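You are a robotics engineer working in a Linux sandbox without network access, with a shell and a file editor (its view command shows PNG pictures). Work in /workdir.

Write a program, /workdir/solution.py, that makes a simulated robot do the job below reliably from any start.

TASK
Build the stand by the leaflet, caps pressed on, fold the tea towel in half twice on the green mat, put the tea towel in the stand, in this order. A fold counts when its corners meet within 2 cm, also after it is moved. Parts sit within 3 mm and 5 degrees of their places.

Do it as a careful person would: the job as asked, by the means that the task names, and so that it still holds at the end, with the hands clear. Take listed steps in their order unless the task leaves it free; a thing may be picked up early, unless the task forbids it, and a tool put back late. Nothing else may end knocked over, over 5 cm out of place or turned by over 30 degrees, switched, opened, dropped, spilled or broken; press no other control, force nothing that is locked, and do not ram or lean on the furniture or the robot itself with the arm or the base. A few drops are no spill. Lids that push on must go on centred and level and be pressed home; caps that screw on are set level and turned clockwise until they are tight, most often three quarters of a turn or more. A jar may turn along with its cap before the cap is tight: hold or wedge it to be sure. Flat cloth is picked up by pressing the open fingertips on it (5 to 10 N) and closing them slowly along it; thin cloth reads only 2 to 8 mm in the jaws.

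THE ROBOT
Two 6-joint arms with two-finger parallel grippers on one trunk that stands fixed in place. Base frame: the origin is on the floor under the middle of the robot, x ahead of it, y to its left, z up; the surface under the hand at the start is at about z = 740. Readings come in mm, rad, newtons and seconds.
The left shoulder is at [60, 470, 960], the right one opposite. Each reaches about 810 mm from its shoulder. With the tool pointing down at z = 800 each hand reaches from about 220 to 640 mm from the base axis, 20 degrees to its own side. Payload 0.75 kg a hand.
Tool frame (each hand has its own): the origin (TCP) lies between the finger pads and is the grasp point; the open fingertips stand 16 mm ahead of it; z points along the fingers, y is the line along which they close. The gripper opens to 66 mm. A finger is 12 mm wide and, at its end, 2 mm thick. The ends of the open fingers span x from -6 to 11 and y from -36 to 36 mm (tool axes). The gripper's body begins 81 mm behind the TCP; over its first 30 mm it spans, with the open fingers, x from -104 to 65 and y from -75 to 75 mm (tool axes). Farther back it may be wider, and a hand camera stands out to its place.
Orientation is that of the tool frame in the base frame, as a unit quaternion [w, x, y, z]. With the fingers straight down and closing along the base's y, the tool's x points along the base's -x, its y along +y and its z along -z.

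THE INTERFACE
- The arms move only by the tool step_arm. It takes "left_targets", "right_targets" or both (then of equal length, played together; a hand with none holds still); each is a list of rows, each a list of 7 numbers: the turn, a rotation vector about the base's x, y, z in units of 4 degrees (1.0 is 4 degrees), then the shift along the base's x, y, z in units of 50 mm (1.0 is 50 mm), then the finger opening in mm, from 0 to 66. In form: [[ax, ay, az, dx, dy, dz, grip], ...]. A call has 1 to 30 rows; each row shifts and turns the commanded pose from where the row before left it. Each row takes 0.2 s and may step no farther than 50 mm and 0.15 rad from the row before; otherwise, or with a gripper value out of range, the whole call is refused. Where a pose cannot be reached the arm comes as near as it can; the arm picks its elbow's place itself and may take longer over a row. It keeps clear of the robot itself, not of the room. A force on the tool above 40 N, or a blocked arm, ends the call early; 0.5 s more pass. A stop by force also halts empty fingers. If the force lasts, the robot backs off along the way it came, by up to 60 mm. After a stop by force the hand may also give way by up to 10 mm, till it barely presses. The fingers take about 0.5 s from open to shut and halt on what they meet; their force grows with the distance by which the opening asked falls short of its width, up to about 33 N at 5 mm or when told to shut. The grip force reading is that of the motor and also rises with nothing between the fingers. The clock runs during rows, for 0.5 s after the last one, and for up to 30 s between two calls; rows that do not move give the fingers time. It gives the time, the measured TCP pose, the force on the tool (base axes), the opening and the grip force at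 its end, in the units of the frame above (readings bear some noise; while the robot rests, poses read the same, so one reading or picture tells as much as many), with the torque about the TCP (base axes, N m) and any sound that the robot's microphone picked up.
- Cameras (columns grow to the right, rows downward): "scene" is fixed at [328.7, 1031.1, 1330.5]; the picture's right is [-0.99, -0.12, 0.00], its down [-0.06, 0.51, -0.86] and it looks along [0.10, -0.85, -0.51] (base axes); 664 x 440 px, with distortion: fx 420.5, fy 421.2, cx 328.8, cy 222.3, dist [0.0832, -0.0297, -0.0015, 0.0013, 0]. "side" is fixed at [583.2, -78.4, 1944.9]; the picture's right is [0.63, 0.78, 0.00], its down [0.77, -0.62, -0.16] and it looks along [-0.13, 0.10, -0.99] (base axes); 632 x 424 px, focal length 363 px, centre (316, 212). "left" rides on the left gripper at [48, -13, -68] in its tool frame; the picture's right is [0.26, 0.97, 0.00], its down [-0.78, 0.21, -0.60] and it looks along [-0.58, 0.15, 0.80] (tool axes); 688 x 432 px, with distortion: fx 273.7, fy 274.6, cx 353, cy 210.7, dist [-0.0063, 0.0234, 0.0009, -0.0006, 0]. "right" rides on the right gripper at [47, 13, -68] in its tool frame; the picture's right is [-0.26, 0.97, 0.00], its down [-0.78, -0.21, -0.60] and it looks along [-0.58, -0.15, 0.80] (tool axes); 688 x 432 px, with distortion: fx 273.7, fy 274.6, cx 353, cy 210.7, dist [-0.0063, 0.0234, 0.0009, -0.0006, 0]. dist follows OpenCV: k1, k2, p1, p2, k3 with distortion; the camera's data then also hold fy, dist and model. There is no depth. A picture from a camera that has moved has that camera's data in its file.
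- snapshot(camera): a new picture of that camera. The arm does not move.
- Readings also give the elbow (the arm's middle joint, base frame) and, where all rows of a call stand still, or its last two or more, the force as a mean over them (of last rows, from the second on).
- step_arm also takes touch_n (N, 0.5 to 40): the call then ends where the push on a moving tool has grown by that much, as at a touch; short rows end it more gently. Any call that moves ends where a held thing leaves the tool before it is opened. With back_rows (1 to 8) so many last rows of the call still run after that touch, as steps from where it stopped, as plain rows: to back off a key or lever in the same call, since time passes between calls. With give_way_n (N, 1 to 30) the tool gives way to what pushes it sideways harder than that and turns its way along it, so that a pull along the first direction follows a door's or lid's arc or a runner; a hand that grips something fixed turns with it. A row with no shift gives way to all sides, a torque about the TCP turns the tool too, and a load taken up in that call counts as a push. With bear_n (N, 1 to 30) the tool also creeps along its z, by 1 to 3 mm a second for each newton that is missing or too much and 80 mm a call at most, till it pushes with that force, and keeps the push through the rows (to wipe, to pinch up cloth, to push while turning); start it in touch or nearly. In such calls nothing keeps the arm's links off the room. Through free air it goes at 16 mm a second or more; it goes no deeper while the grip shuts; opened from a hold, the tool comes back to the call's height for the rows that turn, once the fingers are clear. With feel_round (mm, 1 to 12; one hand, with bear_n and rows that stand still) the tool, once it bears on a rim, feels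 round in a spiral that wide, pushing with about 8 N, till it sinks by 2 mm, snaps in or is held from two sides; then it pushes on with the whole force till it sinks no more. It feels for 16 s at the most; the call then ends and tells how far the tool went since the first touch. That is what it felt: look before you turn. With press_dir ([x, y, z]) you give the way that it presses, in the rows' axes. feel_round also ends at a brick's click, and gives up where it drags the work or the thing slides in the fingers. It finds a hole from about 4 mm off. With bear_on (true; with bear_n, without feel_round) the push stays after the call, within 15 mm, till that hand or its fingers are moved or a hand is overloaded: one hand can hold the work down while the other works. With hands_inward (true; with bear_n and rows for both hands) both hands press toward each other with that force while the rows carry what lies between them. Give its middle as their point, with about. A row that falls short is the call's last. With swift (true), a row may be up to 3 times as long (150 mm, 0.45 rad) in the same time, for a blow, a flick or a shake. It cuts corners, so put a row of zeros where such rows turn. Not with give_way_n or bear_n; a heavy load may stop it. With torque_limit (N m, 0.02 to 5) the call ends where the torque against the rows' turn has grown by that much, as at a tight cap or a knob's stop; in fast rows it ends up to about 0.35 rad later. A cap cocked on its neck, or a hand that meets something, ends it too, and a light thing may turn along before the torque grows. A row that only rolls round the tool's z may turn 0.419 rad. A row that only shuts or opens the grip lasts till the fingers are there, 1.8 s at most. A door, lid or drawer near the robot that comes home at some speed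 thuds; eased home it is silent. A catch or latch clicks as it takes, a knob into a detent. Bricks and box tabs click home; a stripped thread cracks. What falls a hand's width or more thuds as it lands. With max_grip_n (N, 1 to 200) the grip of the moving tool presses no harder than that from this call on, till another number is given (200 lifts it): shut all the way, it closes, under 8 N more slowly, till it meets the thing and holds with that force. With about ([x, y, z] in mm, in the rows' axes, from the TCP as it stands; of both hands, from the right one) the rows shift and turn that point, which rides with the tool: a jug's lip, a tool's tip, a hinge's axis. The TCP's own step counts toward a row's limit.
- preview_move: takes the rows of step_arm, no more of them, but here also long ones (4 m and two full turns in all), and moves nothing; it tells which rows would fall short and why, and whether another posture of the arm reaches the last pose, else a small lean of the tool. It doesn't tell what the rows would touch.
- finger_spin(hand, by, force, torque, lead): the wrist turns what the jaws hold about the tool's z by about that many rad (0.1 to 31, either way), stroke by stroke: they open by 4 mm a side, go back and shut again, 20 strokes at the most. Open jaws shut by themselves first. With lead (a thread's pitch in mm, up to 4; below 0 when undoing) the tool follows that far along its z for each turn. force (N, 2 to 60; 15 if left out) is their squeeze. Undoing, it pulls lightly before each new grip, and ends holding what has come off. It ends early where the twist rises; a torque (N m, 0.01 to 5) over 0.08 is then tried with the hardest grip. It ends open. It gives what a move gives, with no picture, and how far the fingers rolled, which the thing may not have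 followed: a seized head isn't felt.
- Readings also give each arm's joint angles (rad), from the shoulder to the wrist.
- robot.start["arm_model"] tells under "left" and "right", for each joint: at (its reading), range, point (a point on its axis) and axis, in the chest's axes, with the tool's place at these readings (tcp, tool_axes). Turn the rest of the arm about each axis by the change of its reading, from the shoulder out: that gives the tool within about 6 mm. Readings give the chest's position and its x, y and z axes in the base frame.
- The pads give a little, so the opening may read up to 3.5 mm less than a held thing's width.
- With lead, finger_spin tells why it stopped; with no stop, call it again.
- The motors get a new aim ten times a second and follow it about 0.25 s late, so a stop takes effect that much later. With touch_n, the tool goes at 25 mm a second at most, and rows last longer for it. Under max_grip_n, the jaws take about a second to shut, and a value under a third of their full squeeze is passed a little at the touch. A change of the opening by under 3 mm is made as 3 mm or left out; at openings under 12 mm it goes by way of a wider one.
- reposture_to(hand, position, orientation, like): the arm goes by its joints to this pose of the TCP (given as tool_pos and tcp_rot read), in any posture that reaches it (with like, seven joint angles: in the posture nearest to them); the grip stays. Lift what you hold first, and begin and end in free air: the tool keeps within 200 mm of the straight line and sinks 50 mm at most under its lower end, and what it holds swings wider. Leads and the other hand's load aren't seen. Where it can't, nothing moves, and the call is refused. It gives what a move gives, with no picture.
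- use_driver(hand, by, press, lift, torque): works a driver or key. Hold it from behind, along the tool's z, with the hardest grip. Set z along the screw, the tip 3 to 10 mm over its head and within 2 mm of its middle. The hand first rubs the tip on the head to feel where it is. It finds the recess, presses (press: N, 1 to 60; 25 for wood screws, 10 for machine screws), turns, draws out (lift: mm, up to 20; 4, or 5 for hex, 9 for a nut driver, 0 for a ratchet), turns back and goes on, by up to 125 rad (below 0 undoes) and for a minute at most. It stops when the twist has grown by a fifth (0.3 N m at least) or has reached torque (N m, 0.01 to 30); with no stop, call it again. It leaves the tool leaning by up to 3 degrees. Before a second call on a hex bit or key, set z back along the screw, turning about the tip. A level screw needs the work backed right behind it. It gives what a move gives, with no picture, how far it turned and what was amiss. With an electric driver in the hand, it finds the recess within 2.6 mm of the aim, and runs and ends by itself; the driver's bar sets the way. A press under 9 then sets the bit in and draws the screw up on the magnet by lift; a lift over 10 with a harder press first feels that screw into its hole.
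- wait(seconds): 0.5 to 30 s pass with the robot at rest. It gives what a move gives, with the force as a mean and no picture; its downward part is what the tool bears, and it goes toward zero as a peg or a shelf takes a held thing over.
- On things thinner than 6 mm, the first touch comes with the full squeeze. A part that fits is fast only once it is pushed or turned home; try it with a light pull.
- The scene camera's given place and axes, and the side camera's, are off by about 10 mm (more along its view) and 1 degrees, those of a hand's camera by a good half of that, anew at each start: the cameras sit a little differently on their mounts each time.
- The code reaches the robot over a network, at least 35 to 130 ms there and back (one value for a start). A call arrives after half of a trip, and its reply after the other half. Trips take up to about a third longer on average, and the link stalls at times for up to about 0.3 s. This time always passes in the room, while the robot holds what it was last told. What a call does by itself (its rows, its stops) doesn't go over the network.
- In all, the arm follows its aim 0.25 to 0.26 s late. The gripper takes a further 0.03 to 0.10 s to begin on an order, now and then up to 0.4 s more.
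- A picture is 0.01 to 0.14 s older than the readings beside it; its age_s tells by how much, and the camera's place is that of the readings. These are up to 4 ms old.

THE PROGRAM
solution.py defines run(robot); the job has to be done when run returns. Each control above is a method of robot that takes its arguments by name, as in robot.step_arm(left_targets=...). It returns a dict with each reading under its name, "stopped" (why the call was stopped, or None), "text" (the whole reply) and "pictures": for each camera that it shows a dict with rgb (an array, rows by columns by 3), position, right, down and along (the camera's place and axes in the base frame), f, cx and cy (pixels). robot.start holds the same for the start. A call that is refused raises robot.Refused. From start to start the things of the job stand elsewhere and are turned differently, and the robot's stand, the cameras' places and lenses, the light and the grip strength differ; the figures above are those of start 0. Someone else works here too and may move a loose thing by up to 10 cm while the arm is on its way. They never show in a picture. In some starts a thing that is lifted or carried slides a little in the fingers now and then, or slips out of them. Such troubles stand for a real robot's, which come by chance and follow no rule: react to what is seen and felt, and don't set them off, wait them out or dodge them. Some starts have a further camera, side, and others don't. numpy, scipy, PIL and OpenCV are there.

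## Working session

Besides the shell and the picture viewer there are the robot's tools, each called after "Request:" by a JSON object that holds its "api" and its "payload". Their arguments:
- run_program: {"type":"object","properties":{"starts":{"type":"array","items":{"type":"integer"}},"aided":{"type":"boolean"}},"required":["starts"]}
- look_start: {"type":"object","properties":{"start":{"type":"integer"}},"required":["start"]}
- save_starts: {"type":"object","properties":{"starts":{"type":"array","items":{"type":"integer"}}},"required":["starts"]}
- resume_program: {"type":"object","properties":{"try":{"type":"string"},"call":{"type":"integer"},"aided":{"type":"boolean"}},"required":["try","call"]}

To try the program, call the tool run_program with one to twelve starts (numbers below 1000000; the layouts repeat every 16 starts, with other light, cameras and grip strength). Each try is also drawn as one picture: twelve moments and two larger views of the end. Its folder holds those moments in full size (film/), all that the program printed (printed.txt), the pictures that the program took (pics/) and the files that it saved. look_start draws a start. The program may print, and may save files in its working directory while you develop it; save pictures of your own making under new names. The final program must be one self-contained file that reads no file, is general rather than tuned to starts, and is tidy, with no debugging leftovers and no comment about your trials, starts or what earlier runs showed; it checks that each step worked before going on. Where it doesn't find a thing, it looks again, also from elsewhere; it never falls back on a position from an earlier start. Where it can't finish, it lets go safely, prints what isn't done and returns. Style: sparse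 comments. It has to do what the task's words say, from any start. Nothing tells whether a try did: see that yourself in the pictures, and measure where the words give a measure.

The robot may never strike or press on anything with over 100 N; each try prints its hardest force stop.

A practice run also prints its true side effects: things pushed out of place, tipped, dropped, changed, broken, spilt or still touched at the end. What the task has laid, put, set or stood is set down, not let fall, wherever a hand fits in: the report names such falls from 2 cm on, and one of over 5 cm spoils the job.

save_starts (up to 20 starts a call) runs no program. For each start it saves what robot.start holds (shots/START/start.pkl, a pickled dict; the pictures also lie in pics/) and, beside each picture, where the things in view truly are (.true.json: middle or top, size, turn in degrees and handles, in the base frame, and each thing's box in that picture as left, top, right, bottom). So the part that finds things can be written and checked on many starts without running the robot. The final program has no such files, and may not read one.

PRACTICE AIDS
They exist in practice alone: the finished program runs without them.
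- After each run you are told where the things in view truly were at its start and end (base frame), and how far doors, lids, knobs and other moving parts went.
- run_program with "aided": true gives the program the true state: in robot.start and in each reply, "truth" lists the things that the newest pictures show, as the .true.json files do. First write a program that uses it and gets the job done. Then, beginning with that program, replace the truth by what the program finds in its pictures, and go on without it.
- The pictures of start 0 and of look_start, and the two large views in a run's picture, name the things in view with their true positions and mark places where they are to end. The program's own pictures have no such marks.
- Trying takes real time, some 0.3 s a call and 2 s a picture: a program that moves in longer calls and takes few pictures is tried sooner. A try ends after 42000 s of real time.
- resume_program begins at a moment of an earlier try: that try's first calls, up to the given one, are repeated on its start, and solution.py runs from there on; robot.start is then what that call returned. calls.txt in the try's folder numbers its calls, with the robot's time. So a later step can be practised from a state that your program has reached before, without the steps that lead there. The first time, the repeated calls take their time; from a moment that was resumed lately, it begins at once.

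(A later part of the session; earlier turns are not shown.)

```bash
cd /workdir
python3 - <<'E'
s=open('src/b_arm.py').read()
old=s[s.index("    def resync(self, arm, pose=None):"):s.index("    @staticmethod\n    def eased")]
new='''    def aim_at(self, arm, q):
        """Gives the arm an absolute aim; after a stop its aim is not known."""
        aim = arm.fk(q)
        x, y, z, w = Rotation.from_matrix(aim[:3, :3]).as_quat()
        self.note(self.robot.reposture_to(hand=arm.name, position=aim[:3, 3].tolist(), orientation=[w, x, y, z]))
        arm.aim = q

    def resync(self, arm, pose):
        q = arm.reading_for(pose)
        arm.goal, arm.slack = pose, np.clip((q - arm.read) / rad(0.3), -1, 1)
        self.aim_at(arm, q - arm.lag(q, arm.slack))

    def send(self, aims, grips=None, **options):
        """Plays joint aims, {arm: [q, ...]}, ramping to any new grips; returns why it was stopped, if it was."""
        count, first = len(next(iter(aims.values()))), 0
        widths = {arm: np.linspace(arm.grip, (grips or {}).get(arm, arm.grip), count + 1)[1:] for arm in aims}
        while first < count:
            rows, part = {}, slice(first, first + 30)
            for arm, path in aims.items():
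                poses = [arm.fk(q) for q in [arm.aim] + path[part]]
                rows[arm.name + '_targets'] = [
                    [*(deg(turn_of(b @ inverse(a))) / 4).tolist(), *((b - a)[:3, 3] / 50).tolist(), float(width)]
                    for a, b, width in zip(poses, poses[1:], widths[arm][part])]
                arm.aim, arm.grip = path[part][-1], widths[arm][part][-1]
            reply = self.note(self.robot.step_arm(**rows, **options))
            keep('step', self.calls, [(a.name, a.aim.copy(), a.read.copy(), a.force, np.array(reply[a.name + '_moment']), reply.get(a.name + '_mean force'), a.slack.copy()) for a in aims])  #dev
            stopped = reply['stopped'] or ('out of reach' if 'out of reach' in reply['text'] else None)
            if stopped: say('   STOP', stopped, [l for l in reply['text'].split('\\n') if 'reach' in l])  #dev
            slip = re.search(r'row (\\d+).*left the tool', stopped or '')
            if slip and grips:
                # Cloth that shifts between moving jaws counts as lost.
                first += int(slip[1])
                for arm in aims:
                    arm.grip = widths[arm][first - 1]
                    self.aim_at(arm, aims[arm][first - 1])
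            elif stopped:
                for arm in aims:
                    self.resync(arm, arm.pose)
                return stopped
            else:
                first += 30
        return None

'''
s=s.replace(old,new)
s=s.replace("""        if stopped:
            for arm in paths:
                self.resync(arm, arm.pose)
            raise""","""        if stopped:
            raise""")
s=s.replace("""        \"\"\"Moves along {arm: [pose, ...]} together, at no speed a row to each pose; push is {arm: force to exert}.\"\"\"""",
"""        \"\"\"Moves along {arm: [pose, ...]} together, at no speed a row to each pose.

        push is {arm: the force to exert, one for all poses or one for each}.
        \"\"\"""")
s=s.replace("torque = np.zeros(6) if push is None else arm.torques(q, push[arm])",
"torque = arm.torques(q, np.resize(push[arm], (count - 1, 3))[min(int(np.ceil(place)), count - 1) - 1]) if push else np.zeros(6)")
open('src/b_arm.py','w').write(s)
s=open('src/a_geom.py').read()
s=s.replace("import itertools\n","import itertools\nimport re\n")
open('src/a_geom.py','w').write(s)
s=open('src/f_hand.py').read()
s=s.replace("""            if stopped:
                self.resync(arm, arm.pose)
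                break""","""            if stopped:
                break""")
open('src/f_hand.py','w').write(s)
s=open('src/h_towel.py').read()
old=s[s.index("        for first, last, rate, share in ((opening"):s.index("        self.send({arm: [arm.aim] * 2 for arm in hands})\n        say('SCOOP'")]
new='''        widths = np.r_[np.arange(opening, opening - 24, -P['rate'])[1:], np.linspace(opening - 24, 0, 14)]
        shares = np.interp(opening - widths, [16, 30], [1, P['late']])
        self.move_together(poses(widths), speed=0, grips=dict.fromkeys(hands, 0),
                           push={arm: np.outer(shares, hand[3] * (P['mu'] * inward - UP)) for arm, hand in hands.items()})
'''
s=s.replace(old,new).replace("np.r_[np.arange(opening, opening - 24, -P['rate'])[1:], np.linspace(opening - 24, 0, 14)]","np.linspace(opening, 0, int(opening / P['rate']) + 1)[1:]").replace("rate=2,","rate=2.6,")
open('src/h_towel.py','w').write(s)
E
grep -n "resync(" src/*.py dev/devtools.py | cut -c1-140
cat > dev/e35.py <<'E'
Q = dict(force=14, w=64, along=0, n=3, open=50, side=-1)
VARIANTS = {}
def run(robot):
    try:
        Q.update(VARIANTS.get(run_number(), {})); say(Q); P.update(layer=0.7, late=0.4)
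        job = resumed_cloth(Folder, robot, '045_start9')
        peek(job, 'start')
        arm = job.left
        spot = np.array([414, 80, CLOTH])
        for trial in range(Q['n']):
            shot = job.look(arm, spot, arm.natural_heading(spot), 330, 14, 10, 'folded')
            towel, share = job.cloth([shot]).whole(FOLDED[::-1])
            say('towel', towel[:3, 3], float(deg(bearing(towel[:, 0]))), float(share))
            spot, heading, inward = apply(towel, [Q['along'], Q['side'] * 70, 0]), bearing(towel[:, 0]), -Q['side'] * towel[:3, 1]
            pitch = least_pitch(arm, spot, heading)
            def tell(tag):
                say(tag, arm.opening, tips(arm) - apply(arm.goal, TIP * UP), deg(turn_of(arm.pose @ inverse(arm.goal))), arm.force); peek(job, tag); job.shoot(arm, tag)
            job.scoop({arm: (spot, heading, pitch, Q['force'])}, inward, Q['w'], 4)
            pose = lambda h, y=0: [tip_pose(spot + h * UP + (Q['w'] - 7 + y) * inward, heading, pitch)]
            job.move(arm, *pose(55, 25), *pose(95, 60), *pose(160, 70), speed=80); tell('up')
            job.move(arm, *pose(100, 75), *pose(75, 60), *pose(40, 22), *pose(10, 0), speed=60); tell('down')
            job.move_together({arm: pose(8, -Q['open'] / 2)}, speed=20, grips={arm: Q['open']})
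            job.move(arm, *pose(70, -Q['open'] / 2), speed=60); tell('free')
            spot = towel[:3, 3]
        job.look(arm, spot, arm.natural_heading(spot), 330, 14, 10, 'folded')
    except Exception:
        say(traceback.format_exc())
E
python3 dev/build.py dev/devtools.py dev/e35.py
```

```text
src/b_arm.py:139:    def resync(self, arm, pose):
src/b_arm.py:169:                    self.resync(arm, arm.pose)
src/g_build.py:33:            self.resync(arm, tool_pose(arm.shoulder + [260, 0, 40], 0))
dev/devtools.py:66:    for arm in job.arms: job.resync(arm, raised(arm.pose, 5))
dev/devtools.py:84:        job.resync(arm, raised(arm.pose, 5))
```

Request:
{"api": "resume_program", "payload": {"try": "057_start9", "call": 201, "aided": true}}

```text
start 9: the program ran to its end; ended at 410 s after 73 calls; force stops 0; side effects: none; picture: runs/075_start9/film.png
truly, at the start (base frame, mm): stand middle [501.0, -383.0, 779.0], turned -77.0 degrees; long slat middle [338.0, 394.0, 754.0], turned -93.0 degrees; long slat middle [381.0, 392.0, 754.0], turned -93.0 degrees; long slat middle [423.0, 390.0, 754.0], turned -93.0 degrees; long slat middle [466.0, 388.0, 754.0], turned -93.0 degrees; short slat middle [511.0, 426.0, 754.0], turned -93.0 degrees; short slat middle [754.0, 363.0, 745.0], turned 103.0 degrees; short slat middle [596.0, 421.0, 754.0], turned -93.0 degrees; short slat middle [639.0, 419.0, 754.0], turned -93.0 degrees; price board middle [501.0, -383.0, 778.0], turned -77.0 degrees; dowel cap middle [548.0, 357.0, 758.0], turned 177.0 degrees; dowel cap middle [642.0, 241.0, 758.0], turned -170.0 degrees; tea towel middle [525.0, -4.0, 741.0], its own corners [[364.0, 190.0, 741.0], [401.0, -208.0, 741.0], [677.0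, -194.0, 741.0], [640.0, 206.0, 741.0]], 100% lying open; green mat top [485.0, -20.0, 740.0], turned -90.0 degrees; stand top [501.0, -383.0, 752.0], turned -77.0 degrees; slat board middle [488.0, 387.0, 744.0], turned -93.0 degrees
truly, at the end (base frame, mm): stand middle [501.0, -383.0, 779.0], turned -77.0 degrees; long slat middle [338.0, 394.0, 754.0], turned -93.0 degrees; long slat middle [381.0, 392.0, 754.0], turned -93.0 degrees; long slat middle [423.0, 390.0, 754.0], turned -93.0 degrees; long slat middle [466.0, 388.0, 754.0], turned -93.0 degrees; short slat middle [511.0, 426.0, 754.0], turned -93.0 degrees; short slat middle [754.0, 363.0, 745.0], turned 103.0 degrees; short slat middle [596.0, 421.0, 754.0], turned -93.0 degrees; short slat middle [639.0, 419.0, 754.0], turned -93.0 degrees; price board middle [543.0, -570.0, 766.0], turned -168.0 degrees; dowel cap middle [548.0, 357.0, 758.0], turned 177.0 degrees; dowel cap middle [642.0, 241.0, 758.0], turned -170.0 degrees; tea towel middle [440.0, 102.0, 750.0], its own corners [[532.0, 47.0, 743.0], [507.0, 77.0, 741.0], [534.0, 49.0, 741.0], [534.0, 58.0, 742.0]], 24% lying open; green mat top [485.0, -20.0, 740.0], turned -90.0 degrees; stand top [501.0, -383.0, 752.0], turned -77.0 degrees; slat board middle [488.0, 387.0, 744.0], turned -93.0 degrees
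```

```bash
cd /workdir/dev && cut -c1-190 ../runs/075_start9/log.txt | grep -E "PEEK|SCOOP|STOP|towel|on end|Error|Trouble|lifted" | sed 's/gaps.*second/ /' | tail -38; python3 t30.py 075_start9 start,scooped,free folded,up
```

```text
PEEK 4 start [[533,58,747],[531,53,741],[537,55,743],[529,52,745]]   [2,5,6] [-8,-3,2] worst 9
towel [420.  84. 741.] -52.0 0.74
   on end [ 1.97 -0.07  0.2   0.21]
SCOOP [ 4.8  -0.2  -5.6  13.   -4.85 -6.42  2.99]
PEEK 15 scooped [[526,57,749],[526,54,741],[532,53,743],[525,52,746]]   [0,3,8] [-7,-1,3] worst 9
   lifted 4.8
PEEK 18 up [[527,64,814],[477,63,791],[498,56,799],[521,67,809]]   [50,1,23] [23,11,10] worst 55
PEEK 21 down [[529,70,752],[481,63,741],[485,58,741],[529,75,750]]   [48,7,11] [44,17,9] worst 50
PEEK 25 free [[532,68,751],[481,62,741],[488,55,741],[531,73,748]]   [51,6,10] [43,18,7] worst 52
towel [423.  93. 741.] -50.0 0.69
   on end [1.3  1.64 0.22 0.13]
SCOOP [ 8.4  -2.3  -0.7  15.9  -3.75 -5.88  2.91]
PEEK 38 scooped [[528,70,755],[478,59,741],[489,52,741],[527,74,751]]   [50,11,14] [38,22,10] worst 53
   lifted 7.2
PEEK 41 up [[542,72,823],[511,87,802],[524,60,815],[537,80,810]]   [31,-15,21] [13,20,-5] worst 40
PEEK 44 down [[537,66,756],[504,75,742],[511,53,741],[536,75,754]]   [33,-9,14] [25,22,13] worst 37
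PEEK 48 free [[536,60,761],[505,72,741],[510,50,741],[536,69,758]]   [31,-12,20] [26,19,17] worst 39
towel [432.  93. 741.] -54.0 0.71
   on end [ 0.02 -0.48  0.43  0.15]
SCOOP [ 9.3  -6.    1.   17.1  -6.51 -6.16  2.91]
PEEK 59 scooped [[532,57,763],[505,70,741],[510,50,741],[531,68,758]]   [27,-13,22] [21,18,17] worst 37
   lifted 8.4
PEEK 62 up [[553,72,822],[513,83,801],[531,61,814],[543,80,811]]   [40,-11,21] [12,19,-3] worst 46
PEEK 65 down [[537,55,760],[507,78,741],[522,50,741],[538,66,757]]   [30,-23,19] [16,16,16] worst 42
PEEK 69 free [[532,47,743],[507,77,741],[534,49,741],[534,58,742]]   [25,-30,2] [0,9,1] worst 39
```

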